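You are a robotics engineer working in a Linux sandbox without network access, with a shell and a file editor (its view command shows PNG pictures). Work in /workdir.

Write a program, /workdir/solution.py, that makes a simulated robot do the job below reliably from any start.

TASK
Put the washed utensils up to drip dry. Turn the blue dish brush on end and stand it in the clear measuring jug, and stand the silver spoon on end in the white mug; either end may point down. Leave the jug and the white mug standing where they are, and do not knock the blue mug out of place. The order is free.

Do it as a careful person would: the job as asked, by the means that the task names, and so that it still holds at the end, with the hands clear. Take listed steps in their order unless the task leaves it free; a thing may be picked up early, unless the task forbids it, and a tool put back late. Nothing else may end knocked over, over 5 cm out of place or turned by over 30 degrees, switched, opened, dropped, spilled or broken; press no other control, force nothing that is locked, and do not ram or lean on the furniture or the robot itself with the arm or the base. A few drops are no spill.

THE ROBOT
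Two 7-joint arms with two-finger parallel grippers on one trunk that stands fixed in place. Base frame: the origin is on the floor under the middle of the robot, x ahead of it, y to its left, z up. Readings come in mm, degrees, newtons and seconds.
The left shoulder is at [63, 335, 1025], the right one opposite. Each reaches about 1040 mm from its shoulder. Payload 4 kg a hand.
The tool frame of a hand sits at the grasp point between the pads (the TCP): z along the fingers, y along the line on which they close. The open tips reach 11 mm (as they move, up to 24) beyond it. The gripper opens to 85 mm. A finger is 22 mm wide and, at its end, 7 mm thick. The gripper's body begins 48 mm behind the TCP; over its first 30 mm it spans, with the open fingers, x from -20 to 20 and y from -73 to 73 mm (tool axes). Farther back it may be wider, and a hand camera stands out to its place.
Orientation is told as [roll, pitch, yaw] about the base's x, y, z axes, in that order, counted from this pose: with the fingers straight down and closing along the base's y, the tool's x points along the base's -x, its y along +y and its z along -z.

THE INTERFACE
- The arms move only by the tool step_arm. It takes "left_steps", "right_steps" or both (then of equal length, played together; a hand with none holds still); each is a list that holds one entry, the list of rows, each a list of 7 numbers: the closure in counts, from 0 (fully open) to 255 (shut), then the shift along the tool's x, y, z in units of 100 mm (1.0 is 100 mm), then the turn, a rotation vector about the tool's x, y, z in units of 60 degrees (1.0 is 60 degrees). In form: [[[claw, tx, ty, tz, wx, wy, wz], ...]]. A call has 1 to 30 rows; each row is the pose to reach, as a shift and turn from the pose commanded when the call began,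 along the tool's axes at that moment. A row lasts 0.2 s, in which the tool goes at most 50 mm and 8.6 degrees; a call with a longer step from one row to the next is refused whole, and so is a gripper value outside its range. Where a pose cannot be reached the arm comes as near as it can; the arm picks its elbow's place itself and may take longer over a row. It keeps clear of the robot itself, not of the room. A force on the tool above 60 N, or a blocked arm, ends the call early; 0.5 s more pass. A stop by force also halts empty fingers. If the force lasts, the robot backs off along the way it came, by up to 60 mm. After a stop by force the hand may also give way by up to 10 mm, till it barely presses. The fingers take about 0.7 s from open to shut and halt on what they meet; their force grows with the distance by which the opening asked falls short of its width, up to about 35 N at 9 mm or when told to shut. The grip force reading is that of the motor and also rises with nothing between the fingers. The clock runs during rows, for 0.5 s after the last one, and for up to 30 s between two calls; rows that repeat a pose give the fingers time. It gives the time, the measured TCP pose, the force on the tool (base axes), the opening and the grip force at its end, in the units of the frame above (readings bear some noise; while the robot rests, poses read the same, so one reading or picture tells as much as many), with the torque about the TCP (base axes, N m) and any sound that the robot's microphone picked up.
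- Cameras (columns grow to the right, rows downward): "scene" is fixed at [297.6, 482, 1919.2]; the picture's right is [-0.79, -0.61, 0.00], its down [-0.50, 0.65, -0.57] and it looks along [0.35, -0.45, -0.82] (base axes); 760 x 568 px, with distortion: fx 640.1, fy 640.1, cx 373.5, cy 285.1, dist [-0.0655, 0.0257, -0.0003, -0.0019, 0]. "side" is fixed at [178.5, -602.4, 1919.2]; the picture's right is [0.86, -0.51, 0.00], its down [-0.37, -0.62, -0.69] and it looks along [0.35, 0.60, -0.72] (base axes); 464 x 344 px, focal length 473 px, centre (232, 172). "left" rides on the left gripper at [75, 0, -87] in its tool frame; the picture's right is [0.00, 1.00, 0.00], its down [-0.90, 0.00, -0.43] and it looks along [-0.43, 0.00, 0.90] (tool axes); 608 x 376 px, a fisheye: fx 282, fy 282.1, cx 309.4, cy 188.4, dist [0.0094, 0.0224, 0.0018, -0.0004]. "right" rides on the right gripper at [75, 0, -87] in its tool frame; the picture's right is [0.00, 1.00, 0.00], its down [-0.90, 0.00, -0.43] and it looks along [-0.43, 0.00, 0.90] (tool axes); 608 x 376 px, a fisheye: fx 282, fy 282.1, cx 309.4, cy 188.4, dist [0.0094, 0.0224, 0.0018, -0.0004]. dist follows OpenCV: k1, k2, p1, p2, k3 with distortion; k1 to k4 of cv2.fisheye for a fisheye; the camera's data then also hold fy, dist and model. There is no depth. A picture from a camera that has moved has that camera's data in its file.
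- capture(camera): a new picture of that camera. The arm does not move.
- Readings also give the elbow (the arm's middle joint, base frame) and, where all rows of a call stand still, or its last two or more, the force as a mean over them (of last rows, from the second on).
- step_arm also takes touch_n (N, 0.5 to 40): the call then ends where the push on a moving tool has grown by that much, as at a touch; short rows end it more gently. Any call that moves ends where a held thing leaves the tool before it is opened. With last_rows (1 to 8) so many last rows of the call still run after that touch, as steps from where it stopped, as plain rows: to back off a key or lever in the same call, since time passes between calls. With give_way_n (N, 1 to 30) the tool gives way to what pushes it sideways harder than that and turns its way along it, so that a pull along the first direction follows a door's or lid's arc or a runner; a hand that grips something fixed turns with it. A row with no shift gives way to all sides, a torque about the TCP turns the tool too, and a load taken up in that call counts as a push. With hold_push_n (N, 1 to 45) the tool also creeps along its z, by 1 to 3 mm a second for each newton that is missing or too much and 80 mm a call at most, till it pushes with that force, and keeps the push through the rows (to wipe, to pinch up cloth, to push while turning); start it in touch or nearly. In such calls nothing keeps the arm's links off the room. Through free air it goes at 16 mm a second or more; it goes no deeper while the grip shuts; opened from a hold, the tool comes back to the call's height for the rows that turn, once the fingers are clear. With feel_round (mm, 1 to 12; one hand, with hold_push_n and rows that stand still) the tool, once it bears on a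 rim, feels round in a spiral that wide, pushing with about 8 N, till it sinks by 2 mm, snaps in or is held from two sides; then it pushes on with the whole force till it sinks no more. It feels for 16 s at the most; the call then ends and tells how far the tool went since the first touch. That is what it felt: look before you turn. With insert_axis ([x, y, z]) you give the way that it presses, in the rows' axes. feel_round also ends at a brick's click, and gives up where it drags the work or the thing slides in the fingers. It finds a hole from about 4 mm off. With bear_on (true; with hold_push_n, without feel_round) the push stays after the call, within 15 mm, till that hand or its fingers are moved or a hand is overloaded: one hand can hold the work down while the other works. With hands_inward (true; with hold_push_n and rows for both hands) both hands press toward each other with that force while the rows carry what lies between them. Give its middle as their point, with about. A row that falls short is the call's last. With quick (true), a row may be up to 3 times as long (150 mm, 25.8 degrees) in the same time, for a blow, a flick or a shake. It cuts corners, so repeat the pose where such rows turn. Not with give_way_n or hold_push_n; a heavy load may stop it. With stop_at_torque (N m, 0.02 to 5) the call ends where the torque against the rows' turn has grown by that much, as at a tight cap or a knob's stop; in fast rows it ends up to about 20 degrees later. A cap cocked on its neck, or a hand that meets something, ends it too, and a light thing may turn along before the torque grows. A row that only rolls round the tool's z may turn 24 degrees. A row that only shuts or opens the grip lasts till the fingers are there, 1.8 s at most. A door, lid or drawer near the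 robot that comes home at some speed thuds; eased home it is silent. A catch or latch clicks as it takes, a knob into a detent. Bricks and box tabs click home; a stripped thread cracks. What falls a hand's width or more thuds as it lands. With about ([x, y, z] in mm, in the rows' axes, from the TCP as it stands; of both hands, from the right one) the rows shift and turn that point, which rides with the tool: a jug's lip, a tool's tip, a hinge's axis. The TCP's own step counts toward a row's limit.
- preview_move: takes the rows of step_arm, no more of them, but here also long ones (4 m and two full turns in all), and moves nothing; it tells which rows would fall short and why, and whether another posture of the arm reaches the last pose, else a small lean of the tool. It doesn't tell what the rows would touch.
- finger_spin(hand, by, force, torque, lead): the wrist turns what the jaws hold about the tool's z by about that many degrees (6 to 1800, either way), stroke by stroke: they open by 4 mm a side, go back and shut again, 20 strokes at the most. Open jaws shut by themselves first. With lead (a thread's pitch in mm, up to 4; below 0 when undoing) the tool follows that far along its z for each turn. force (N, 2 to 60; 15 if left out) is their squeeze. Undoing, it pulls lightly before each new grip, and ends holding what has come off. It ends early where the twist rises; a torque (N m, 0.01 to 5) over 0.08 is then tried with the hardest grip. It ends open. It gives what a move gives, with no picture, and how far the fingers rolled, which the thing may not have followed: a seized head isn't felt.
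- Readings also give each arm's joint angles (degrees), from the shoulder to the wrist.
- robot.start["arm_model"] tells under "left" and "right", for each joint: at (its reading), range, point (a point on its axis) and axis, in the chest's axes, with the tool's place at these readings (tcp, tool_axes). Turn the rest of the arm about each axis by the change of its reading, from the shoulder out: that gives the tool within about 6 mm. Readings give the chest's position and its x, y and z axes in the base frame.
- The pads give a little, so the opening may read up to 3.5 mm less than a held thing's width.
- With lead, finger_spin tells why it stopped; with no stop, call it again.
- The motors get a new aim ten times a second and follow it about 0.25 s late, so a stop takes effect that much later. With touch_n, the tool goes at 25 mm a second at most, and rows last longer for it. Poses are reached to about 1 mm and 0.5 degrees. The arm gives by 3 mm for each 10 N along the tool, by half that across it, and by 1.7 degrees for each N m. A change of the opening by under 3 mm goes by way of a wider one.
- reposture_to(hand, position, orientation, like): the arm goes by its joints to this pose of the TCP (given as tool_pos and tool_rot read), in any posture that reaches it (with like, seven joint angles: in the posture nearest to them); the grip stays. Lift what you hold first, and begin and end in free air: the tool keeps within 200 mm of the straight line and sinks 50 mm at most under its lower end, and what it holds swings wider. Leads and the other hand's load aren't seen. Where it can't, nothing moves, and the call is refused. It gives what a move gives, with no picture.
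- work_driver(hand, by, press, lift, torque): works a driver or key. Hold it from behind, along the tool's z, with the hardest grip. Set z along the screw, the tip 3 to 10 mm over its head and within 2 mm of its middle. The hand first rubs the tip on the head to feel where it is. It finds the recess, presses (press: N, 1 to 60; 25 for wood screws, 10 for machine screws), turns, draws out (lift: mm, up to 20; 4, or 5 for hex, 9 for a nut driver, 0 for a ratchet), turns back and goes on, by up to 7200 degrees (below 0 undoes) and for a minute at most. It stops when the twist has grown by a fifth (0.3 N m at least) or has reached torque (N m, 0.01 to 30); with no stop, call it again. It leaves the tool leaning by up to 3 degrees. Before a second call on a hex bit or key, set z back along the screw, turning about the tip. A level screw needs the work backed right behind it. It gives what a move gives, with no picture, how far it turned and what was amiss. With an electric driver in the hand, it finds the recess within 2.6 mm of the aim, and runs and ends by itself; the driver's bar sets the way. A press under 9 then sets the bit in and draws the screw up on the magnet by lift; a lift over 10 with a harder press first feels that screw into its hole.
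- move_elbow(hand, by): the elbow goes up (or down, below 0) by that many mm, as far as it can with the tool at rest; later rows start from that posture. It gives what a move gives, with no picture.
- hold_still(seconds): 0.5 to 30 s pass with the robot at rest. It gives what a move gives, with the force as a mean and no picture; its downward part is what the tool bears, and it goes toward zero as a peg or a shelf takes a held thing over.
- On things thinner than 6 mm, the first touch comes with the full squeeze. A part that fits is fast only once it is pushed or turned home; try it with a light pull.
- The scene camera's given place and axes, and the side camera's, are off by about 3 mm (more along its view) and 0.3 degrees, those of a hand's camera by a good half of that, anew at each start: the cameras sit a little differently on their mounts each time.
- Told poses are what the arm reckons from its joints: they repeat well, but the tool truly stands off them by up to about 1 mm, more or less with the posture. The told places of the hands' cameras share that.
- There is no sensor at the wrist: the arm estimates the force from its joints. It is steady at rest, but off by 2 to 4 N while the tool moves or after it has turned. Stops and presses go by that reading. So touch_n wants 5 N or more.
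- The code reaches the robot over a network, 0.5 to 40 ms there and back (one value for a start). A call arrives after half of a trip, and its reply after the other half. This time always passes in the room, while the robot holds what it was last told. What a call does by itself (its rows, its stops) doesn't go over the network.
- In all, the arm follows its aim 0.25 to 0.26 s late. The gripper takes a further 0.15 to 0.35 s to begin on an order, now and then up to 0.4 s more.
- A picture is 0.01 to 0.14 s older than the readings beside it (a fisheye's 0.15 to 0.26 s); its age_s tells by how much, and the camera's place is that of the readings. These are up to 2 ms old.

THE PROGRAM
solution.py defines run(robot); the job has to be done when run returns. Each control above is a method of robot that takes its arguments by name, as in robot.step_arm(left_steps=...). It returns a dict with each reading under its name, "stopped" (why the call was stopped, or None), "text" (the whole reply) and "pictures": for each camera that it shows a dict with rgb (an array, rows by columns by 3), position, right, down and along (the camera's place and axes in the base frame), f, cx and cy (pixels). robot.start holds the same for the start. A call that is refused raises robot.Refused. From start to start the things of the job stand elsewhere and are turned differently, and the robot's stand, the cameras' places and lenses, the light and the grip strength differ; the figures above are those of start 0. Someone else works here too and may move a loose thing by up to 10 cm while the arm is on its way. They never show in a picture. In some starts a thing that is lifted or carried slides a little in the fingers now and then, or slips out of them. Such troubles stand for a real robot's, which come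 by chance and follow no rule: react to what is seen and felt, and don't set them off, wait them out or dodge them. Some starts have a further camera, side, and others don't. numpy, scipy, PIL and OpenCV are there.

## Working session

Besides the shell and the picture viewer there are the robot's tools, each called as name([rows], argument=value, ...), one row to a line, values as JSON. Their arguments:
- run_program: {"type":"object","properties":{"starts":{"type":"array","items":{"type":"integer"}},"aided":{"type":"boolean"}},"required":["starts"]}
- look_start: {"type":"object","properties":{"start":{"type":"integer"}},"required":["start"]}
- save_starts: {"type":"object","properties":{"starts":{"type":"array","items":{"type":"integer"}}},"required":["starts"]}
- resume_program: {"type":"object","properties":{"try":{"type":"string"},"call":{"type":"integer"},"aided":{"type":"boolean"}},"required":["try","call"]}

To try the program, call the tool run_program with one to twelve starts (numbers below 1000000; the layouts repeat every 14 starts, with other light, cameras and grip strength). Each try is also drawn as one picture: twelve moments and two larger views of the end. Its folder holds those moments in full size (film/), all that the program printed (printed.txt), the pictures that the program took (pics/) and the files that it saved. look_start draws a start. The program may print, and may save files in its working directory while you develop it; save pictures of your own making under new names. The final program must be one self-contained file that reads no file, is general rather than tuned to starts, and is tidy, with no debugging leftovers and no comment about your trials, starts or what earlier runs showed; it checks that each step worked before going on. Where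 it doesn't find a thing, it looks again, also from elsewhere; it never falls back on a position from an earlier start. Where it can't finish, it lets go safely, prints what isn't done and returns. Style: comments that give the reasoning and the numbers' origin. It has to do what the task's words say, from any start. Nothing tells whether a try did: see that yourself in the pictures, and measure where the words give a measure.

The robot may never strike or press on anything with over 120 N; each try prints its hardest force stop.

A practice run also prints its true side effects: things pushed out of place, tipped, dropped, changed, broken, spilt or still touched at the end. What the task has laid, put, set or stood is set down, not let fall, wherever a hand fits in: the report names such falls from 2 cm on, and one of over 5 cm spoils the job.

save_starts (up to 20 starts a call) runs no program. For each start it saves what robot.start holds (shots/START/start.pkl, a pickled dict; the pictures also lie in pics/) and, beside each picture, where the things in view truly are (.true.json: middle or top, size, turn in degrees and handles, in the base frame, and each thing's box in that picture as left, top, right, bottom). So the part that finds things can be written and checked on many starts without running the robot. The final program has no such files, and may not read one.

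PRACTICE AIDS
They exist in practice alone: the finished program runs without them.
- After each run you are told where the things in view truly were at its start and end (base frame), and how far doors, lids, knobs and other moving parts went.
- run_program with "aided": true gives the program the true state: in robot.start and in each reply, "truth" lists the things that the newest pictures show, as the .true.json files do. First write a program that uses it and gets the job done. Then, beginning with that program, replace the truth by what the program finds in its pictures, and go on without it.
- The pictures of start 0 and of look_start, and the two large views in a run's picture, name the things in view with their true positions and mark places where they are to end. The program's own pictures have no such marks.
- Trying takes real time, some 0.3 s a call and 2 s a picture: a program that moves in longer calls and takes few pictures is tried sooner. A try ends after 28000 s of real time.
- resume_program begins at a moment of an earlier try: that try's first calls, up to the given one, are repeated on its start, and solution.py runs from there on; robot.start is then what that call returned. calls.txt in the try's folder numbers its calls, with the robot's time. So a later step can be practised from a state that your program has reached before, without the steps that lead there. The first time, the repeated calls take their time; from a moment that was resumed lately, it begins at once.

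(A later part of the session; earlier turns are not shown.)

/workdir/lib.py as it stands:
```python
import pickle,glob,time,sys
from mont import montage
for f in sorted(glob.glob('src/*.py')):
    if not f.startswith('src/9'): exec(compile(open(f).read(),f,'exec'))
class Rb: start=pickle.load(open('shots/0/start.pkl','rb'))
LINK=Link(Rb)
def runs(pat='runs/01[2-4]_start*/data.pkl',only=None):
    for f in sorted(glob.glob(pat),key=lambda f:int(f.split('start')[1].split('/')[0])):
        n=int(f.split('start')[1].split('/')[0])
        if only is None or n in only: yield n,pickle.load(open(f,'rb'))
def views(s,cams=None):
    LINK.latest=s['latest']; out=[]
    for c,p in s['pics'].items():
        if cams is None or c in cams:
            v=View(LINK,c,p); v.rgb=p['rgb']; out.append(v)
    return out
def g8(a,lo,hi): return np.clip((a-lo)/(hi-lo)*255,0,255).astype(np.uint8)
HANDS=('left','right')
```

```bash
cd /workdir && cat src/40_plan.py; cat runs/041_start247/calls.txt | cut -c1-140 | sed -n 1,140p
```

```text
# ---------------------------------------------------------------- planning a pick and a stand

GRIP_OPENING = 44.0     # 10 mm to spare on each side of the brush's handle
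TIP_GAP = 0.8           # between the shut fingertips and the counter
POISE = 55.0            # the hand waits this far over its grip for a last look
LIFT = 35.0             # and lifts by this much before it sets off
HOVER = 28.0            # the lower end waits this far over the rim
SLANTS = np.radians([-12, -6, 0, 6, 12])    # going down at 12 degrees, a handle still passes the rim by 15 mm


@dataclass
class Hold:
    """How a utensil lies in the tool frame. The arrays have a leading axis, for many candidates."""
    origin: np.ndarray
    axes: np.ndarray
    grip: np.ndarray        # x of the grip on the utensil

    def pick(self, index):
        return Hold(self.origin[index], self.axes[index], self.grip[index])

    def load(self, utensil):
        """The first candidate's balls, as plan_route takes them."""
        return np.column_stack([utensil.centres(self.origin[0], self.axes[0]), utensil.balls[:, 2]])

    def foot(self, utensil):
        """The centre and radius of the ball at the lower end, and the direction to it from the grip."""
        x, z, radius = utensil.balls[-1]
        centre = np.array([x, 0, z])
        down = unit(centre - utensil.point(self.grip))
        return self.origin + rotate(self.axes, centre), radius, rotate(self.axes, down)


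@dataclass
class Way:
    """A way to take a utensil."""
    cost: float
    arm: Arm
    grip: np.ndarray        # a row of grip_table
    poised: np.ndarray      # the posture over it
    spot: np.ndarray = None     # a pose to lay it in, if it can't be stood from where it lies


def grip_table(utensil, grips, tilts, skews=(0,)):
    """Rows of x on the utensil, the fingers' tilt toward its head, side, skew and cost.

    side is 1 with the hand's camera toward the head, else -1. Fingers that close askew swing the utensil into line.
    """
    return np.array([(x, np.radians(tilt), side, np.radians(skew),
                      cost + 0.3 * rank + utensil.blind_cost * (side < 0) + abs(skew) / 5)
                     for x, cost in grips for rank, tilt in enumerate(tilts) for side in (1, -1) for skew in skews])


def grip_costs(arm, grips, failed):
    """A place at which this arm's hold has failed costs 1 more each time, so that others get their turn."""
    return grips[:, -1] + [failed.count((arm, x)) for x in grips[:, 0]]


def squared(grip):
    """The same grip once the utensil has swung into line."""
    return grip * [1, 1, 1, 0, 1]


def swung(lying, x, angles):
    """Lying poses turned about the place x on the utensil."""
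    poses = lying + np.outer(angles, [0, 0, 1, 0])
    poses[:, :2] += x[:, None] * (heading(lying[..., 2]) - heading(poses[:, 2]))[:, :2]
    return poses


def fingertip_drop(tilt, reach=TIP_REACH):
    """How far the fingers' lowest corner lies under the TCP."""
    return reach * np.cos(tilt) + FINGER_HALF_WIDTH * np.abs(np.sin(tilt))


def grip_poses(utensil, lying, top, grips):
    """Tool poses that take a lying utensil across its handle, and the holds they give."""
    grip, tilt, side, skew, _ = np.broadcast_to(grips, (max(lying.size // 4, grips.size // 5), 5)).T
    origins, axes = utensil.lying_frames(swung(lying, grip, skew), top)
    forward = heading(bearing(rotate(axes, utensil.tangent(grip))))
    cos, sin = np.cos(tilt)[:, None], np.sin(tilt)[:, None]
    z, x = sin * forward - cos * UP, side[:, None] * (cos * forward + sin * UP)
    rots = np.stack([x, np.cross(z, x), z], -1)
    points = origins + rotate(axes, utensil.point(grip))
    # The fingertips end just over the counter, unless the handle would then lie behind the TCP.
    places = points - z * np.maximum(top + TIP_GAP + fingertip_drop(tilt) - points[:, 2], 0)[:, None] / cos
    return places, rots, Hold(rotate(transposed(rots), origins - places), transposed(rots) @ axes, grip)


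def reach_costs(room, arm, utensil, lying, grips, start=None):
    """For lying poses and grips: the postures poised over them, those after the lift, and the costs."""
    places, rots, _ = grip_poses(utensil, lying, room.top, grips)
    start = arm.solve(places + POISE * UP, rots)[0] if start is None else start
    way = places + np.array([POISE, LIFT, 15, -4, LIFT])[:, None, None] * UP
    postures, miss = arm.track(start, way, np.stack([rots] * len(way)))
    gaps = room.arm_gap(arm, postures, skip=(utensil,), tips_down=True, alone=True).min(0)
    return postures[0], postures[-1], work_cost(arm, postures, miss, gaps)


def work_cost(arm, postures, miss, gaps):
    """Infinite where it can't be done. Joints near their ends and narrow gaps leave nothing for corrections."""
    cost = 3 * arm.strain(postures).max(0) + np.maximum(0, 30 - gaps) / 8
    return np.where((miss < REACH_MISS) & (gaps > WORK_GAP), cost, np.inf)


def hover_poses(room, utensil, hold, azimuth, slant):
    """Tool poses with the lower end over the vessel's middle and the fingers pointing along azimuth.

    slant is the angle by which the utensil leans away from the hand.
    """
    foot, radius, down = hold.foot(utensil)
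    ahead = unit(UP - down * down[:, 2:])           # the tool's z, square to the utensil
    away = heading(azimuth)
    hinge = np.cross(UP, away)
    upright = (np.stack([away, -hinge, np.broadcast_to(-UP, away.shape)], -1)
               @ np.stack([ahead, np.cross(down, ahead), down], -2))
    rots = turn(hinge * slant[:, None]) @ upright
    return room.rim(utensil.vessel) + (HOVER + radius) * UP - rotate(rots, foot), rots


def slant_of(utensil, hold, rots):
    down = rotate(rots, hold.foot(utensil)[2])
    return -np.arcsin((down * heading(bearing(rots[..., 2]))).sum(-1))


def lean_path(utensil, hold, places, rots):
    """Tip a standing utensil away from the hand, its lower end staying where it is."""
    foot = hold.foot(utensil)[0]
    angles = utensil.lean - np.maximum(0, slant_of(utensil, hold, rots))
    leaned = turn(unit(np.cross(UP, rots[..., 2])) * angles[:, None] * np.linspace(0, 1, 4)[1:, None, None]) @ rots
    return places + rotate(rots, foot) - rotate(leaned, foot), leaned


def back_off_path(place, rot):
    """Draw the open fingers off the utensil, then rise."""
    return np.stack([place - 35 * rot[..., 2], place - 75 * rot[..., 2] + 40 * UP]), np.stack([rot, rot])


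def stand_cost(room, arm, utensil, hold, q, alone=True):
    """What it costs to go down from hovering postures, lean and back off."""
    vessel = utensil.vessel
    places, rots = arm.forward(q)[:2]
    down = places - np.linspace(0, HOVER + vessel.height - vessel.floor, 6)[:, None, None] * UP, np.stack([rots] * 6)
    lean = lean_path(utensil, hold, down[0][-1], rots)
    back = back_off_path(lean[0][-1], lean[1][-1])
    postures, miss = arm.track(q, *(np.concatenate(parts) for parts in zip(down, lean, back)))
    gaps = room.arm_gap(arm, postures, (utensil,), alone=alone).min(0)
    return work_cost(arm, postures, miss, gaps) + 20 * np.abs(slant_of(utensil, hold, rots))


def hover_choices(room, arm, utensil, holds, slants):
    """For each hold: the hovering postures from all sides, and their costs."""
    azimuths = bearing(room.rim(utensil.vessel) - arm.shoulder) + np.radians(np.arange(-120, 121, 10))
    count = len(holds.grip)
    index, azimuth, slant = grid(np.arange(count), azimuths, slants).T
    holds = holds.pick(index.astype(int))
    q, miss = arm.solve(*hover_poses(room, utensil, holds, azimuth, slant))
    cost = np.where(miss < 1, stand_cost(room, arm, utensil, holds, q), np.inf)
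    return q.reshape(count, -1, 7), cost.reshape(count, -1)


def cheapest(costs, count):
    """The indices of the lowest finite costs."""
    order = np.argsort(costs)[:count]
    return order[np.isfinite(costs[order])]


def plan_carry(room, arm, utensil, hold, start, spot=None, grip=None):
    """A Route for a held utensil to a hover from which it can be stood, or to over a spot; else None."""
    load = hold.load(utensil)
    if spot is not None:
        grip = squared(grip)
        route = plan_route(room, arm, start, reach_costs(room, arm, utensil, spot, grip)[1][0], load, (utensil,))
        return route if route and np.isfinite(reach_costs(room, arm, utensil, spot, grip, route.end)[2][0]) else None
    (goals,), (costs,) = hover_choices(room, arm, utensil, hold, SLANTS)
    routes = []
    for i in cheapest(costs + 0.5 * norm(goals - start), 6):
        route = plan_route(room, arm, start, goals[i], load, (utensil,))
        if route:
            route.cost += stand_cost(room, arm, utensil, hold, route.end[None])[0]
            routes += [route] if np.isfinite(route.cost) else []
        if len(routes) == 2:
            break
    return min(routes, key=lambda route: route.cost, default=None)


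def lying_gaps(room, utensil, poses):
    """For each of its balls in lying poses: how far it is from other things, and how far inside the counter's edge."""
    centres = utensil.centres(*utensil.lying_frames(poses, room.top))
    return room.gaps(centres, utensil.balls[:, 2], (utensil,)), room.counter.inland(centres, surely=True)


def free_spots(room, utensil, lying):
    """Other poses in which the utensil would lie wholly on the counter, with room round it, and their costs."""
    places = room.counter.places(40, 50)
    index, yaw = grid(np.arange(len(places)), np.radians(np.arange(0, 360, 30))).T
    spots = np.column_stack([places[index.astype(int)], yaw, np.full(len(yaw), lying[3])])
    margins, apart = np.minimum(*lying_gaps(room, utensil, spots)).min(1), lying_apart(spots, lying)
    # A short way leaves it less time to slip, and mid-counter it is safest from being pushed off.
    costs = (apart / 300 + np.maximum(0, 130 - room.counter.inland(spots, surely=True)) / 100
             + np.maximum(0, 35 - margins) / 4)
    good = (margins > 20) & (apart > 60)        # any nearer, and nothing would be gained
    return spots[good], costs[good]


def relay_grips(room, utensil, lying):
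    """All grips by which it could be laid elsewhere; the farther from its balance, the likelier it droops."""
    # At a skew of 25 degrees, the brush's handle just fits between the fingers.
    grips = grip_table(utensil, [(x, ((x - utensil.balance) / 45) ** 2) for x in utensil.other_grips],
                       (0, 15, -15, 30, -30, 45, -45), (0, 25, -25))
    x, tilt, _, skew, _ = grips.T
    short_of_head = x + FINGER_HALF_WIDTH + 1.6 * utensil.middle * np.maximum(0, np.tan(-tilt)) <= utensil.neck
    gaps = np.array([lying_gaps(room, utensil, swung(lying, x, share * skew))[0] for share in (0, 0.5, 1)])
    return grips[short_of_head & (gaps >= np.minimum(gaps[0], WORK_GAP)).all((0, 2))]


def plan_relays(room, utensil, lying, failed, standing):
    """Ways to lay the utensil where it can be taken better. standing: for each arm, grips and their costs."""
    spots, spot_costs = free_spots(room, utensil, lying)
    if not len(spots):
        return []
    onward = np.full(len(spots), np.inf)
    for arm, grips, costs in standing:
        for side in (1, -1):
            for i in cheapest(np.where(grips[:, 2] == side, costs, np.inf), 2):
                onward = np.minimum(onward, costs[i] + reach_costs(room, arm, utensil, spots, grips[i])[2])
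    onward += spot_costs
    best = cheapest(onward, 150)
    grips, ways = relay_grips(room, utensil, lying), []
    for arm in room.link.arms if len(best) else ():
        poised, lifted, costs = reach_costs(room, arm, utensil, lying, grips)
        costs += grip_costs(arm, grips, failed)
        for i in cheapest(costs, 6):
            _, there, laying = reach_costs(room, arm, utensil, spots[best], squared(grips[i]))
            # A second pick is a second chance for things to go wrong: 3 more.
            totals = 3 + costs[i] + 0.3 * norm(there - lifted[i]) + laying + onward[best]
            ways += [Way(totals[k], arm, grips[i], poised[i], spots[best[k]]) for k in cheapest(totals, 2)]
    return ways


def plan_ways(room, utensil, lying, failed):
    """Ways to take a lying utensil, the best first. failed lists the arm and the x of each hold that failed."""
    grips = grip_table(utensil, utensil.grips, utensil.tilts)
    holds = grip_poses(utensil, lying, room.top, grips)[2]
    ways, standing = [], []
    for arm in room.link.arms:
        poised, lifted, costs = reach_costs(room, arm, utensil, lying, grips)
        # Leaning toward the hand it reaches a vessel 60 mm farther off. The other slants are kept in reserve.
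        hovering, stand_costs = hover_choices(room, arm, utensil, holds, [0.0, SLANTS[0]])
        stand_costs += grip_costs(arm, grips, failed)[:, None]
        costs += (stand_costs + 0.5 * norm(hovering - lifted[:, None])).min(1)
        ways += [Way(costs[i], arm, grips[i], poised[i]) for i in cheapest(costs, 6)]
        standing.append((arm, grips, stand_costs.min(1)))
    # Laying it elsewhere first hardly ever costs under 7, so that is only worked out when needed.
    yield from sorted((way for way in ways if way.cost < 7), key=lambda way: way.cost)
    others = [way for way in ways if way.cost >= 7] + plan_relays(room, utensil, lying, failed, standing)
    yield from sorted(others, key=lambda way: way.cost)


DRAG = 70.0             # beside a vessel, the hand needs about this much more room than the utensil does


def plan_drags(room, utensil, lying):
    """Ways to draw a utensil out of a tight place by one end, under the shut fingertips, the best first.

    Unlike a grip, this lets the hand turn its narrow side to what is in the way and lean away from it.
    Each is a cost, an arm, its posture poised over that end, and the drag.
    """
    ends = utensil.balls[1, 0], utensil.keel[0]
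    x, way, swerve, tilt, spin = grid(ends, *(np.radians(angles) for angles in (
        np.arange(0, 360, 30), (-45, 0, 45), (15, 35), (0, 90, 180, 270)))).T
    drags, aside = DRAG * heading(way), heading(way + swerve)
    # The other end trails behind.
    span = (2 * x - sum(ends))[:, None] * heading(lying[2])
    turned = (bearing(span + drags) - bearing(span) + np.pi) % (2 * np.pi) - np.pi
    stages = [swung(lying, x, share * turned) + share * drags @ np.eye(3, 4) for share in (0, 0.3, 0.6, 1)]
    gaps, inland = np.swapaxes([lying_gaps(room, utensil, poses) for poses in stages], 0, 1)
    gain = np.minimum(gaps[-1], 100).mean(1) - np.minimum(gaps[0], 100).mean(1)
    good = ((gaps >= np.minimum(gaps[0] - 1, WORK_GAP)) & (inland >= np.minimum(inland[0] - 1, 30))).all((0, 2))
    good &= (gain > 8) & ((unit(span) * drags).sum(1) > -0.3 * DRAG)
    rots = turn(np.cross(UP, aside) * tilt[:, None]) @ turn(np.outer(way + swerve + spin, UP)) @ TOOL_AT_ZERO
    # It is the fingertips' lower edge, 7 to 11 mm off their middle, that bears on the utensil.
    origin, axes = utensil.lying_frames(lying, room.top)
    places = origin + utensil.point(x) @ axes.T - TIP_REACH * rots[..., 2] - 9 * aside
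    path = np.array([places + POISE * UP, places, places + drags / 2, places + drags, places + drags + POISE * UP])
    choices = []
    for arm in room.link.arms:
        postures, miss = arm.track(arm.solve(path[0], rots)[0], path, np.stack([rots] * len(path)))
        gaps = room.arm_gap(arm, postures, skip=(utensil,), tips_down=True, alone=True).min(0)
        costs = np.where(good, work_cost(arm, postures, miss, gaps) - gain / 5, np.inf)
        choices += [(costs[i], arm, postures[0, i], drags[i]) for i in cheapest(costs, 6)]
    return sorted(choices, key=lambda choice: choice[0])


1 3.3 s step_arm
2 6.2 s step_arm
3 9.7 s step_arm
4 13.0 s step_arm
5 14.0 s hold_still
6 14.1 s capture
7 14.1 s capture
8 17.3 s step_arm
9 18.3 s hold_still
10 18.3 s capture
11 21.4 s step_arm
12 22.4 s hold_still
13 22.4 s capture
14 24.9 s step_arm
15 29.3 s step_arm
16 30.3 s hold_still
17 30.3 s capture
18 32.1 s step_arm
19 33.1 s hold_still
20 33.1 s capture
21 36.8 s step_arm
22 55.6 s step_arm
23 57.1 s step_arm
24 60.5 s step_arm
25 61.5 s hold_still
26 61.5 s capture
27 65.0 s step_arm
28 69.3 s step_arm
29 70.3 s hold_still
30 70.3 s capture
31 70.4 s capture
32 70.4 s capture
33 70.5 s capture
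34 81.7 s step_arm
35 86.3 s step_arm
36 87.3 s hold_still
37 87.3 s capture
38 87.3 s capture
39 87.4 s capture
40 94.7 s step_arm
41 95.7 s hold_still
42 95.7 s capture
43 99.0 s step_arm
44 104.1 s step_arm
45 105.1 s hold_still
46 105.1 s capture
47 105.2 s capture
48 105.2 s capture
49 105.2 s capture
50 117.3 s step_arm
51 121.4 s step_arm
52 122.4 s hold_still
53 122.4 s capture
54 122.4 s capture
55 122.5 s capture
56 128.4 s step_arm
57 132.9 s step_arm
58 133.9 s step_arm
59 134.6 s step_arm
60 135.9 s step_arm
61 137.0 s step_arm
62 144.2 s step_arm
63 148.8 s step_arm
64 149.8 s hold_still
65 149.8 s capture
66 149.8 s capture
67 149.9 s capture
68 149.9 s capture
69 156.3 s step_arm
70 162.9 s step_arm
71 165.4 s step_arm
72 166.5 s step_arm
73 167.8 s step_arm
74 168.9 s step_arm
75 172.4 s step_arm
76 173.4 s hold_still
77 173.4 s capture
78 177.4 s step_arm
79 182.4 s step_arm
80 183.4 s hold_still
81 183.4 s capture
82 183.4 s capture
83 183.5 s capture
84 183.5 s capture
85 194.2 s step_arm
86 199.0 s step_arm
87 200.0 s hold_still
88 200.0 s capture
89 200.1 s capture
90 200.1 s capture
91 206.8 s step_arm
92 211.0 s step_arm
93 212.0 s step_arm
94 212.7 s step_arm
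95 214.2 s step_arm
96 215.3 s step_arm
97 222.4 s step_arm
98 227.8 s step_arm
99 228.8 s hold_still
100 228.8 s capture
101 228.8 s capture
102 228.8 s capture
103 228.9 s capture
104 236.0 s step_arm
105 242.6 s step_arm
106 245.2 s step_arm
107 246.3 s step_arm
108 247.6 s step_arm
109 248.7 s step_arm
110 252.2 s step_arm
111 253.2 s hold_still
112 253.2 s capture
113 257.5 s step_arm
114 262.8 s step_arm
115 263.8 s hold_still
116 263.8 s capture
117 263.8 s capture
118 263.9 s capture
119 263.9 s capture
120 277.9 s step_arm
121 282.5 s step_arm
122 283.5 s hold_still
123 283.5 s capture
124 283.6 s capture
125 283.6 s capture
126 290.4 s step_arm
127 294.9 s step_arm
128 295.9 s step_arm
129 296.6 s step_arm
130 298.6 s step_arm
131 300.5 s step_arm
132 308.1 s step_arm
133 312.7 s step_arm
134 313.7 s hold_still
135 313.7 s capture
136 313.8 s capture
137 313.8 s capture
138 313.8 s capture
139 316.6 s step_arm
140 322.5 s step_arm
```

```bash
cd /workdir && ls runs/041_start247 runs/041_start247/pics | head -120; cat t23.py; cat dev_tail.py; cat mk.sh
```

```text
runs/041_start247:
calls.txt
film
film.png
pics
printed.txt
solution.py

runs/041_start247/pics:
000_left.json
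000_left.png
000_right.json
000_right.png
000_scene.json
000_scene.png
000_side.json
000_side.png
008_left.json
008_left.png
009_right.json
009_right.png
013_left.json
013_left.png
016_left.json
016_left.png
022_right.json
022_right.png
025_right.json
025_right.png
034_left.json
034_left.png
039_left.json
039_left.png
040_right.json
040_right.png
041_scene.json
041_scene.png
042_side.json
042_side.png
048_left.json
048_left.png
049_scene.json
049_scene.png
050_side.json
050_side.png
054_left.json
054_left.png
059_left.json
059_left.png
060_right.json
060_right.png
061_scene.json
061_scene.png
062_side.json
062_side.png
067_left.json
067_left.png
068_scene.json
068_scene.png
069_side.json
069_side.png
081_left.json
081_left.png
082_right.json
082_right.png
083_scene.json
083_scene.png
084_side.json
084_side.png
095_left.json
095_left.png
100_left.json
100_left.png
101_right.json
101_right.png
102_scene.json
102_scene.png
103_side.json
103_side.png
108_left.json
108_left.png
109_scene.json
109_scene.png
110_side.json
110_side.png
122_left.json
122_left.png
123_right.json
123_right.png
124_scene.json
124_scene.png
125_side.json
125_side.png
135_left.json
135_left.png
140_left.json
140_left.png
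141_right.json
141_right.png
142_scene.json
142_scene.png
143_side.json
143_side.png
148_left.json
148_left.png
149_scene.json
149_scene.png
150_side.json
150_side.png
161_left.json
161_left.png
162_right.json
162_right.png
163_scene.json
163_scene.png
164_side.json
164_side.png
170_right.json
170_right.png
171_scene.json
from lib import *
import json,types
from PIL import Image
def load(d,k,opening=44):
    c=json.load(open(d+k+'.json')); c['rgb']=np.array(Image.open(d+k+'.png').convert('RGB')); cam=k.split('_')[1]
    arms=[]
    if cam in HANDS:
        R=np.array([c['right'],c['down'],c['along']]).T@CAMERA_AXES; p=np.array(c['position'])-R@CAMERA_PLACE
        arms=[types.SimpleNamespace(name=cam,pose=(p,R),opening=opening)]
    v=View(types.SimpleNamespace(arms=arms),cam,c); v.rgb=c['rgb']; return v
if __name__=='__main__':
    d='runs/032_start219/pics/'; true=np.array([695,723.])-15*heading(np.radians(171.))[:2]
    steps=grid(*[np.arange(-115,116,5)]*2); near=true+steps[norm(steps)<=115]; ims=[]
    for k in ['012_left','016_left','021_right','024_right','033_left','036_left','040_left','043_left','047_left','050_left','054_left','061_scene','062_side']:
        v=load(d,k,85 if k<'030' else 44); a,s=find_vessel(JUG,[v],910,near); print(k,(a-true).round(),round(s,2),(v.eye[:2]-true).round(),v.eye[2])
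        ims.append(cv2.resize(g8(v.tint,-.4,1.3),(608,376)))
    W=np.vstack([np.hstack(ims[i:i+3]) for i in (0,3)]); cv2.imwrite('v/t219.png',W)


# ======== development logging only
import pickle, sys
_L=[]; _T={}; _say=[]
def say(*a): print('  ',*a)
def _truth(r,room):
    for t in r.get('truth',[]):
        n=t['name']
        if n=='mug':
            ms=[x for x in r['truth'] if x['name']=='mug']
            if 'white mug' not in _T:
                sp=[x for x in r['truth'] if x['name']=='spoon']
                if len(ms)==2 and sp: ms.sort(key=lambda m:norm(np.array(m['centre'])-sp[0]['centre'])); _T['white mug'],_T['blue mug']=ms
                continue
            n=min(('white mug','blue mug'),key=lambda m:norm(np.array(_T[m]['centre'])-t['centre']))
        _T[n]=t
def _axis(v):
    t=_T.get(v.name); return None if t is None else (np.array(t['centre'])-{JUG:15,KETTLE:28}.get(v,19)*heading(np.radians(t['yaw'])))[:2]
def _wrap(owner,name,after):
    f=getattr(owner,name) if owner else globals()[name]
    def g(*a,**k):
        r=f(*a,**k); after(r,*a,**k); return r
    setattr(owner,name,g) if owner else globals().__setitem__(name,g)
def _views(self,*arms,fixed=True):
    self.link.call("hold_still", seconds=0.5); pics={}
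    for c in [arm.name for arm in arms if arm] + (self.link.fixed_cameras if fixed else []):
        r=self.link.robot.capture(camera=c); _truth(r,self.room); pics[c]=r['pictures'][c]
    _L.append(dict(tag=sys._getframe(1).f_code.co_name.replace('check_vessels','take'),pics=pics,truth=dict(_T),latest={k:v for k,v in self.link.latest.items() if k not in('pictures','truth')},
        vessels={v.name:p for v,p in self.room.vessels.items()},top=self.room.top,lying={u.name:p for u,p in self.lying.items()}))
    return [View(self.link,c,p) for c,p in pics.items()]
Lookout.views=_views
def _err(u,o,R):
    t=_T.get(u.name); return '' if t is None else 'e%.0f'%norm(o+R[:,2]*t['size'][2]/2-t['centre'])
def _n(): return '#%d'%(len(_L)-1)
def _sv(ok,self,v,views,places,least):
    to_beat=sys._getframe(2).f_code.co_name=='vessels_moved'
    a=_axis(v)
    if ok and to_beat: say(_n(),'MOVED',v.name,self.room.vessels[v].round())
    if ok and a is not None and norm(a-self.room.vessels[v][:2])>(6 if v is not KETTLE else 20): say(_n(),'vessel err',v.name,(self.room.vessels[v][:2]-a).round())
    if not ok and not to_beat: say(_n(),'no',v.name)
_wrap(Lookout,'sight_vessel',_sv)
def _note(s): _say.append(s)
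def _flush():
    if _say: say(' '.join(_say)); _say.clear()
_wrap(None,'find_lying',lambda r,u,V,*a:_note('%s%s %.2f%s'%(_n(),u.name[0],r[1],_err(u,*u.lying_frames(r[0],910.))+('r%.0f'%np.degrees(r[0][3]) if r[0][3] else ''))))
def _tip(u,o,A):
    t=_T.get(u.name)
    if t is None: return ''
    c,h=np.array(t['centre']),np.array(t['handles'][0]); hx=np.array([-26.3,0,8] if u is SPOON else [-65,0,12.5]); k=(70/26.3 if u is SPOON else 100/65)
    c2,h2=o+A[:,2]*t['size'][2]/2,o+A@hx
    return 'tip%.0f'%norm(((c2+(c2-h2)*k)-(c+(c-h)*k))[:2])
def _fh(r,u,V,o,R,*a):
    _note('%sheld%d %.2f%s d%.0f/%.0f'%(_n(),len(V),r[2],_tip(u,r[0],r[1]),norm(r[0]-o),np.degrees(norm(turn_vector(R.T@r[1])))))
_wrap(None,'find_held',_fh)
_wrap(None,'standing_score',lambda r,u,*a:_note('%sst%s %.2f'%(_n(),u.name[0],r)))
_wrap(Errand,'approach',lambda r,s:_note('DRAG' if not r else 'WAY %.1f%s x%d t%.0f s%d%s'%(s.way.cost,s.arm.name[0],s.way.grip[0],np.degrees(s.way.grip[1]),s.way.grip[2],'' if s.way.spot is None else ' RELAY k%.0f'%np.degrees(s.way.grip[3]))))
_wrap(Errand,'take',lambda r,s:_note('top%.1f w%.1f'%(s.room.top,s.arm.opening)))
_fd=Arm.feel_down
def _feel(self,d):
    z=self.pose[0][2]; r=_fd(self,d); _note('%s%.0f'%('touch' if r else 'free',z-self.pose[0][2]-d)); return r
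Arm.feel_down=_feel
_wrap(Arm,'follow',lambda r,*a,**k:r and 'touch_n' not in k and _note('STOP '+r[:60]))
_wrap(Lookout,'travel',lambda r,s,arm,g:r or _note('noroute'+arm.name[0]))
_wrap(Lookout,'aim',lambda r,*a,**k:r or _note('noaim'))
_wrap(Lookout,'survey',lambda r,s:_note('top%.0f'%s.room.top))
_pu=put_up
def put_up(lo,*a,**k):
    try: return _pu(lo,*a,**k)
    finally: _note('t%.0f'%lo.link.latest['time']); _flush()
_run=run
def run(robot):
    _truth(robot.start,None)
    try: _run(robot)
    finally: _flush(); pickle.dump(_L,open('data.pkl','wb'))
_wrap(Errand,'line_up',lambda r,s:_note('sl%.0f'%np.degrees(slant_of(s.utensil,s.hold,s.arm.pose[1][None]))[0] if r else 'recarry'))

_lg=Errand.let_go
def _let_go(s):
    if s.trail and not s.arm.holding:
        p,R=s.arm.pose; c=p+s.hold.load(s.utensil)[:,:3]@R.T; _lg(s); s.lookout.views(s.arm); t=_T.get(s.utensil.name)
        _note('SLIP h%.0f/%.0f in%.0f%s'%(c[:,2].min()-910,c[:,2].max()-910,s.room.counter.inland(c.mean(0),True),' went%.0f'%norm(c.mean(0)[:2]-t['centre'][:2]) if t else ''))
    else: _lg(s)
Errand.let_go=_let_go
cd /workdir; cat src/*.py > solution.py; [ "$1" = final ] || cat dev_tail.py >> solution.py; python3 -c "import ast;ast.parse(open('solution.py').read())"; wc -l solution.py
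```

View /workdir/runs/041_start241/film.png

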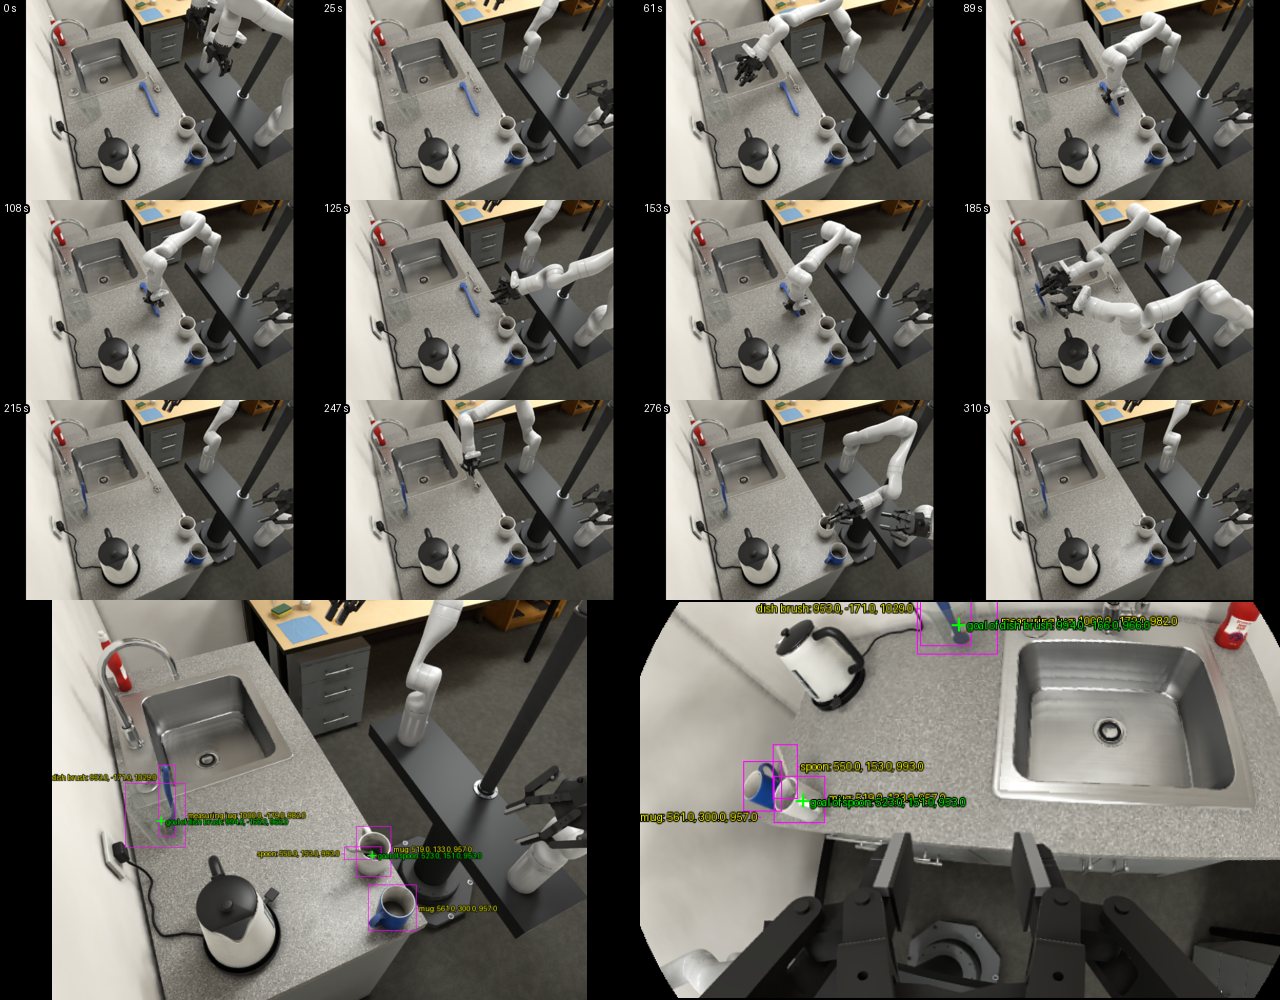

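```bash
cd /workdir && cat t29.py; python3 t29.py 041_start241 "(940,-158)" 2>&1 | tail -30; python3 - <<'E'
import cv2,numpy as np
d='runs/041_start247/pics/'
ims=[cv2.imread(d+k+'.png') for k in ['081_left','082_right','122_left','123_right','161_left','162_right']]
cv2.imwrite('v/t247.png',np.vstack([np.hstack(ims[i:i+2]) for i in (0,2,4)]))
E
```

```text
from t23 import *
import os
d='runs/%s/pics/'%sys.argv[1]; c=np.array(eval(sys.argv[2]),float)
steps=grid(*[np.arange(-115,116,5)]*2); near=c+steps[norm(steps)<=115]
for f in sorted(glob.glob(d+'*_scene.png')):
    k=os.path.basename(f)[:-4]; k2='%03d_side'%(int(k[:3])+(k[:3]!='000'))
    V=[load(d,x) for x in (k,k2) if os.path.exists(d+x+'.png')]; a,s=find_vessel(JUG,V,910,near); print(k[:3],a.round(),round(s,2),end='; ')
000 [ 940. -157.] 0.57; 040 [ 995. -168.] 0.52; 048 [ 994. -168.] 0.55; 072 [ 995. -168.] 0.53; 080 [ 996. -167.] 0.52; 095 [ 997. -165.] 0.43; 104 [ 992. -170.] 0.45; 114 [ 994. -167.] 0.43; 128 [ 995. -167.] 0.39; 135 [ 990. -167.] 0.41; 151 [ 990. -168.] 0.43; 159 [ 995. -168.] 0.43; 169 [ 994. -168.] 0.42; 177 [ 995. -168.] 0.42; 
```

View /workdir/v/t247.png

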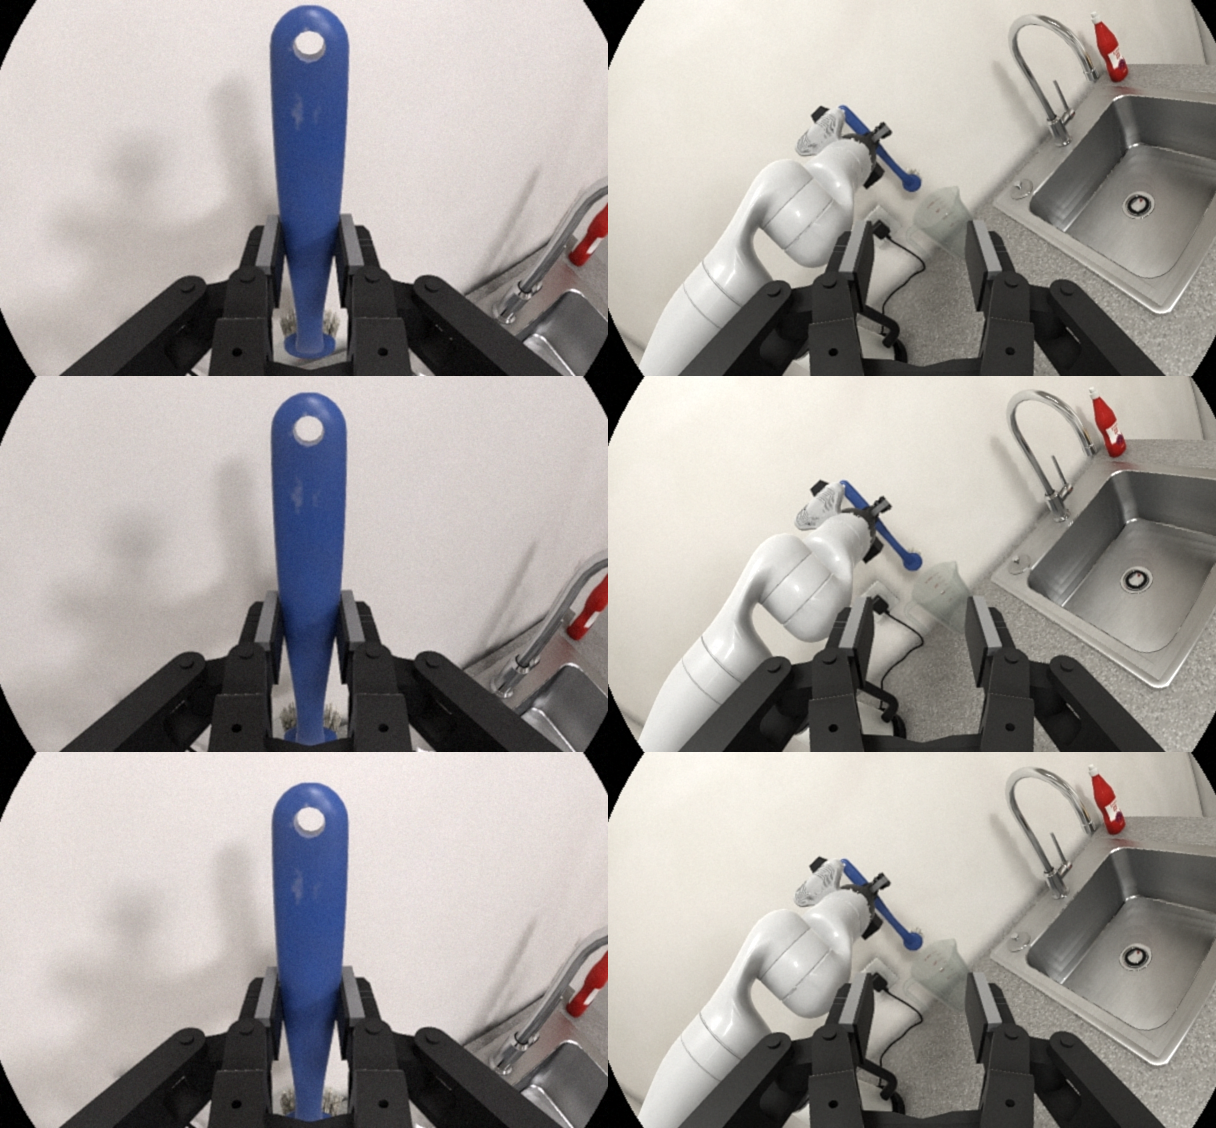

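```bash
cd /workdir && cat src/30_room.py
```

```text
# ---------------------------------------------------------------- room and free moves

UNSEEN_HEIGHT = 255.0   # a kettle's; kept free over the counter until it has been surveyed

# The robot's own head and the mast that it stands on, measured on pictures of them.
HEAD, HEAD_RADIUS = np.array([-13.0, 0.0, 1548.0]), 95.0
MAST = np.array([-50.0, 0.0])
BACK = -200.0           # up to this x, an elbow is still over the stand's foot; behind that there may be a wall


class Room:
    """What the arms must keep clear of: the counter, upright cylinders on it, a fence, the robot itself."""

    def __init__(self, link):
        self.link = link
        self.top = USUAL_TOP
        self.counter = None
        self.vessels = {}                   # vessel: x, y and the direction of its handle
        self.posts = {}                     # thing: rows of x, y, radius, height over the counter
        self.standing = set()               # utensils that go with their vessel, should it be moved
        self.fence = np.zeros((0, 3))       # outward normal and offset of each side

    def set_fence(self, points):
        """The fence goes round these points and the room that the elbows need."""
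        discs = [np.maximum(arm.shoulder + 350 * RING, [BACK, -np.inf, 0]) for arm in self.link.arms]
        self.fence = ConvexHull(np.concatenate([points, *discs])[:, :2]).equations

    def set_counter(self, counter):
        """The vessels and the wide part of the counter come inside the fence; wall and tap stay outside."""
        self.counter = counter
        parts, _ = ndimage.label(rounded(counter.likely > 0, 60))
        wide = counter.plane[parts == np.bincount(parts.ravel(), parts.ravel() > 0).argmax()]
        rims = [self.rim(vessel) + (vessel.rim_radius + 20) * RING for vessel in self.vessels]
        self.set_fence(np.concatenate([wide, *rims]))

    def set_vessel(self, vessel, place):
        self.vessels[vessel] = place
        self.posts[vessel] = [(*(place + out * heading(place[2]))[:2], *size) for out, *size in vessel.posts]
        for utensil in self.standing:
            self.set_standing(utensil)

    def set_lying(self, utensil, pose):
        self.standing.discard(utensil)
        centres = utensil.centres(*utensil.lying_frames(pose, 0.0))
        radii = utensil.balls[:, 2]
        self.posts[utensil] = [(x, y, radius + 6, z + radius) for (x, y, z), radius in zip(centres, radii)]

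    def set_standing(self, utensil):
        """It may come to lean any way, its upper end up to 0.43 of its length off the vessel's axis."""
        self.standing.add(utensil)
        length = np.ptp(utensil.spine[:, 0])
        self.posts[utensil] = [(*self.vessels[utensil.vessel][:2], 0.43 * length, length)]

    def rim(self, vessel):
        return at_height(self.vessels[vessel], self.top + vessel.height)

    def fence_gaps(self, points):
        return -(points[..., :2] @ self.fence[:, :2].T + self.fence[:, 2]).max(-1, initial=-500.0)

    def gaps(self, centres, radii, skip=()):
        """Each ball's distance from the posts and the fence."""
        gap = self.fence_gaps(centres)
        for thing, posts in self.posts.items():
            for x, y, radius, height in posts if thing not in skip else ():
                out = np.hypot(centres[..., 0] - x, centres[..., 1] - y) - radius
                over = centres[..., 2] - self.top - height
                gap = np.minimum(gap, np.where((out > 0) & (over > 0), np.hypot(out, over), np.maximum(out, over)))
        return gap - radii

    def arm_gap(self, arm, q, skip=(), tips_down=False, alone=False):
        """The least clearance of an arm in each posture; with tips_down the fingertips may reach the counter."""
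        centres = arm.balls(q)
        over = centres[..., 2] - self.top - BALL_RADII
        over[..., :len(HAND_BALLS)] -= 0 if self.counter else UNSEEN_HEIGHT
        if tips_down:
            over[..., :TIP_BALLS] = np.inf
        # The controller eases an elbow past the mast by itself, so only its axis counts.
        body = np.minimum(norm(centres - HEAD) - HEAD_RADIUS, norm(centres[..., :2] - MAST)) - BALL_RADII
        gap = np.min([self.gaps(centres, BALL_RADII, skip), over, body], (0, -1))
        if alone:
            return gap
        # The controller keeps a berth of its own between the arms: 50 mm more stays out of it.
        other = self.link.other(arm)
        for centre, radius in zip(other.balls(other.joints), BALL_RADII):
            gap = np.minimum(gap, (norm(centres - centre) - BALL_RADII).min(-1) - radius - 50)
        return gap


ROUTE_GAP = 22.0        # covers the corners that the lagging arm cuts and the error of what was seen
WORK_GAP = 6.0          # the same for slow, straight moves
REACH_MISS = 3.0
SHARES = np.linspace(0, 1, 49)      # where a route is checked: about every 20 mm or 4 degrees


@dataclass
class Route:
    places: np.ndarray
    rots: np.ndarray
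    end: np.ndarray         # the posture that the arm really arrives in
    cost: float


def drop_risk(room, middles):
    """About 1 where a load that slipped would fall off the counter or onto a vessel.

    It may bounce aside, and the farther the higher it falls from.
    """
    height = np.maximum(0, middles[..., 2] - room.top)
    leeway = room.counter.inland(middles, surely=True)
    for vessel, place in room.vessels.items():
        leeway = np.minimum(leeway, norm(middles[..., :2] - place[:2]) - vessel.rim_radius + 30)
    return np.exp(-np.maximum(0, leeway) / (10 + height / 2)) + np.maximum(0, -leeway) / 50 + (height / 500) ** 2


def joint_paths(arm, start, goal, toward=None):
    """Tool paths (steps first) between two postures, straight in the joints or by way of other postures.

    With toward, ways that swing toward this place are among them.
    """
    ends = np.array([start, goal])
    places, rots = arm.forward(ends)[:2]
    # Lifting is tried with the tool drawn toward the shoulder too, since the arm reaches less far up there.
    lifts = [height * UP + inward * unit((arm.shoulder - places) * [1, 1, 0])
             for height, inward in ((0, 0), (60, 0), (120, 30), (200, 80))]
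    if toward is not None:
        lifts += [height * UP + aside * unit((toward - places) * [1, 1, 0])
                  for height, aside in grid((0, 50), (70, 140))]
    raised = np.tile(ends, (len(lifts), 1, 1))
    for _ in range(12):
        raised = arm.step(raised, places + np.array(lifts), rots)[0]
    ways = [(u, v) for u in raised[:, 0] for v in np.delete(raised[:, 1], 3, axis=0)]
    for k, swerve in enumerate(np.random.default_rng(0).normal(0, 0.25, (24, 7))):
        u, v = raised[k % 3 + 1, 0], raised[k % 2, 1]
        middle = np.clip((u + v) / 2 + swerve - [0, 0.15, 0, 0, 0, 0, 0], arm.low + 0.1, arm.high - 0.1)
        ways += [(u, middle), (middle, v)]
    corners = np.array([(start, u, v, goal) for u, v in ways])
    lengths = np.cumsum(norm(np.diff(corners, axis=1, prepend=corners[:, :1])) + 1e-6, 1)
    paths = np.array([[np.interp(SHARES * length[-1], length, joint) for joint in way.T]
                      for way, length in zip(corners, lengths)])
    return arm.forward(paths.transpose(2, 0, 1))[:2]


def low_paths(room, arm, start, goal, load):
    """Tool paths that take a load low to some place mid-counter, do most of the turn there, and rise only then."""
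    def ramp(begin, end):
        return np.interp(SHARES, [begin, end], [0, 1])[:, None, None]

    places, rots = arm.forward(start + (0.4 * ramp(0, 1) + 0.6 * ramp(0.25, 0.75)) * (goal - start))[:2]
    balls = np.vstack([load, HAND_BALLS])
    centres = balls[:, :3] @ transposed(rots)
    # The point that is led lies under the load's middle, level with the lowest part of load and hand.
    led = centres[..., :len(load), :].mean(-2)
    led[..., 2] = (centres[..., 2] - balls[:, 3]).min(-1)
    first, last = (places + led)[[0, -1], 0]
    stops = at_height(room.counter.places(50, 60), first[2])
    paths = first + ramp(0, 0.25) * (stops - first) + ramp(0.75, 1) * (last - stops) * [1, 1, 0]
    paths = np.concatenate([paths + ramp(*span) * (last - first) * UP for span in ((0.3, 0.75), (0.65, 0.85))], 1)
    return paths - led, np.broadcast_to(rots, paths.shape + (3,))


def plan_route(room, arm, start, goal, load=None, skip=(), gap=ROUTE_GAP):
    """The cheapest clear Route between two postures, or None.

    load holds the balls (x, y, z, radius in the tool frame) of what the hand carries.
    """
    if load is None:
        places, rots = joint_paths(arm, start, goal)
    else:
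        kinds = joint_paths(arm, start, goal, room.counter.middle), low_paths(room, arm, start, goal, load)
        places, rots = (np.concatenate(parts, 1) for parts in zip(*kinds))
    postures, miss = arm.track(start, places, rots)
    gaps = room.arm_gap(arm, postures, skip)
    cost = 0.5 * norm(np.diff(postures, axis=0)).sum(0) + arm.strain(postures).max(0) + arm.strain(postures[-1])
    if load is not None:
        centres = places[:, :, None] + load[:, :3] @ transposed(rots)
        over = centres[..., 2] - room.top - load[:, 3]
        gaps = np.minimum(gaps, np.minimum(room.gaps(centres, load[:, 3], skip), over).min(-1))
        cost += 0.4 * (rows_needed(places, rots) * drop_risk(room, centres[1:].mean(-2))).sum(0)
    # A tight place at either end may be left or entered, as long as the way there is no tighter.
    needed = np.minimum(gaps[0] + norm(places - places[0]) / 8,
                        np.maximum(gaps[-1], WORK_GAP) + norm(places - places[-1]) / 8)
    cost += np.maximum(0, 50 - gaps).mean(0) / 10
    cost[(miss > REACH_MISS) | (gaps < np.minimum(gap, needed - 2)).any(0)] = np.inf
    best = np.argmin(cost)
    return Route(places[1:, best], rots[1:, best], postures[-1, best], cost[best]) if np.isfinite(cost[best]) else None


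def camera_poses(eyes, target, upward):
    """Tool poses from which the hand's camera looks at a point, the picture's top toward upward."""
    along = unit(target - eyes)
    right = unit(np.cross(along, upward))
    rots = np.stack([right, np.cross(along, right), along], -1) @ CAMERA_AXES
    rots = Rotation.from_matrix(rots).as_matrix()
    return eyes - rots @ CAMERA_PLACE, rots


def plan_view(room, arm, target, distance, turned, tilted, alone):
    """Postures from which an arm's camera sees a point well, the best first, each with its cost.

    The best eye is on the shoulder's side of the point, swung round by turned, and off the vertical by tilted.
    """
    outward = bearing(target - arm.shoulder)
    swing, tilt, stretch, roll = grid(np.radians(np.arange(-90, 91, 30)), np.radians([12, 25, 38, 52, 65]),
                                      (1, 1.25, 1.6, 2.1), np.radians([-30, 0, 30])).T
    rays = heading(outward + swing) * np.sin(tilt)[:, None] - np.cos(tilt)[:, None] * UP
    eyes = target - rays * distance * stretch[:, None]
    q, miss = arm.solve(*camera_poses(eyes, target, heading(outward + swing / 2 + roll) + 0.5 * UP))
    gap = room.arm_gap(arm, q, alone=alone)
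    # The more level the look, the more it matters from which side it comes.
    cost = (4 * (stretch - 1) + 6 * tilted * np.abs(tilt - tilted) + 2.3 * tilted * np.abs(swing - turned)
            + 0.4 * np.abs(roll) + 3 * arm.strain(q) + np.maximum(0, 60 - gap) / 20)
    cost[(miss > 1) | (gap < ROUTE_GAP + 5)] = np.inf
    return [(cost[i], arm, q[i]) for i in np.argsort(cost)[:6] if np.isfinite(cost[i])]
```

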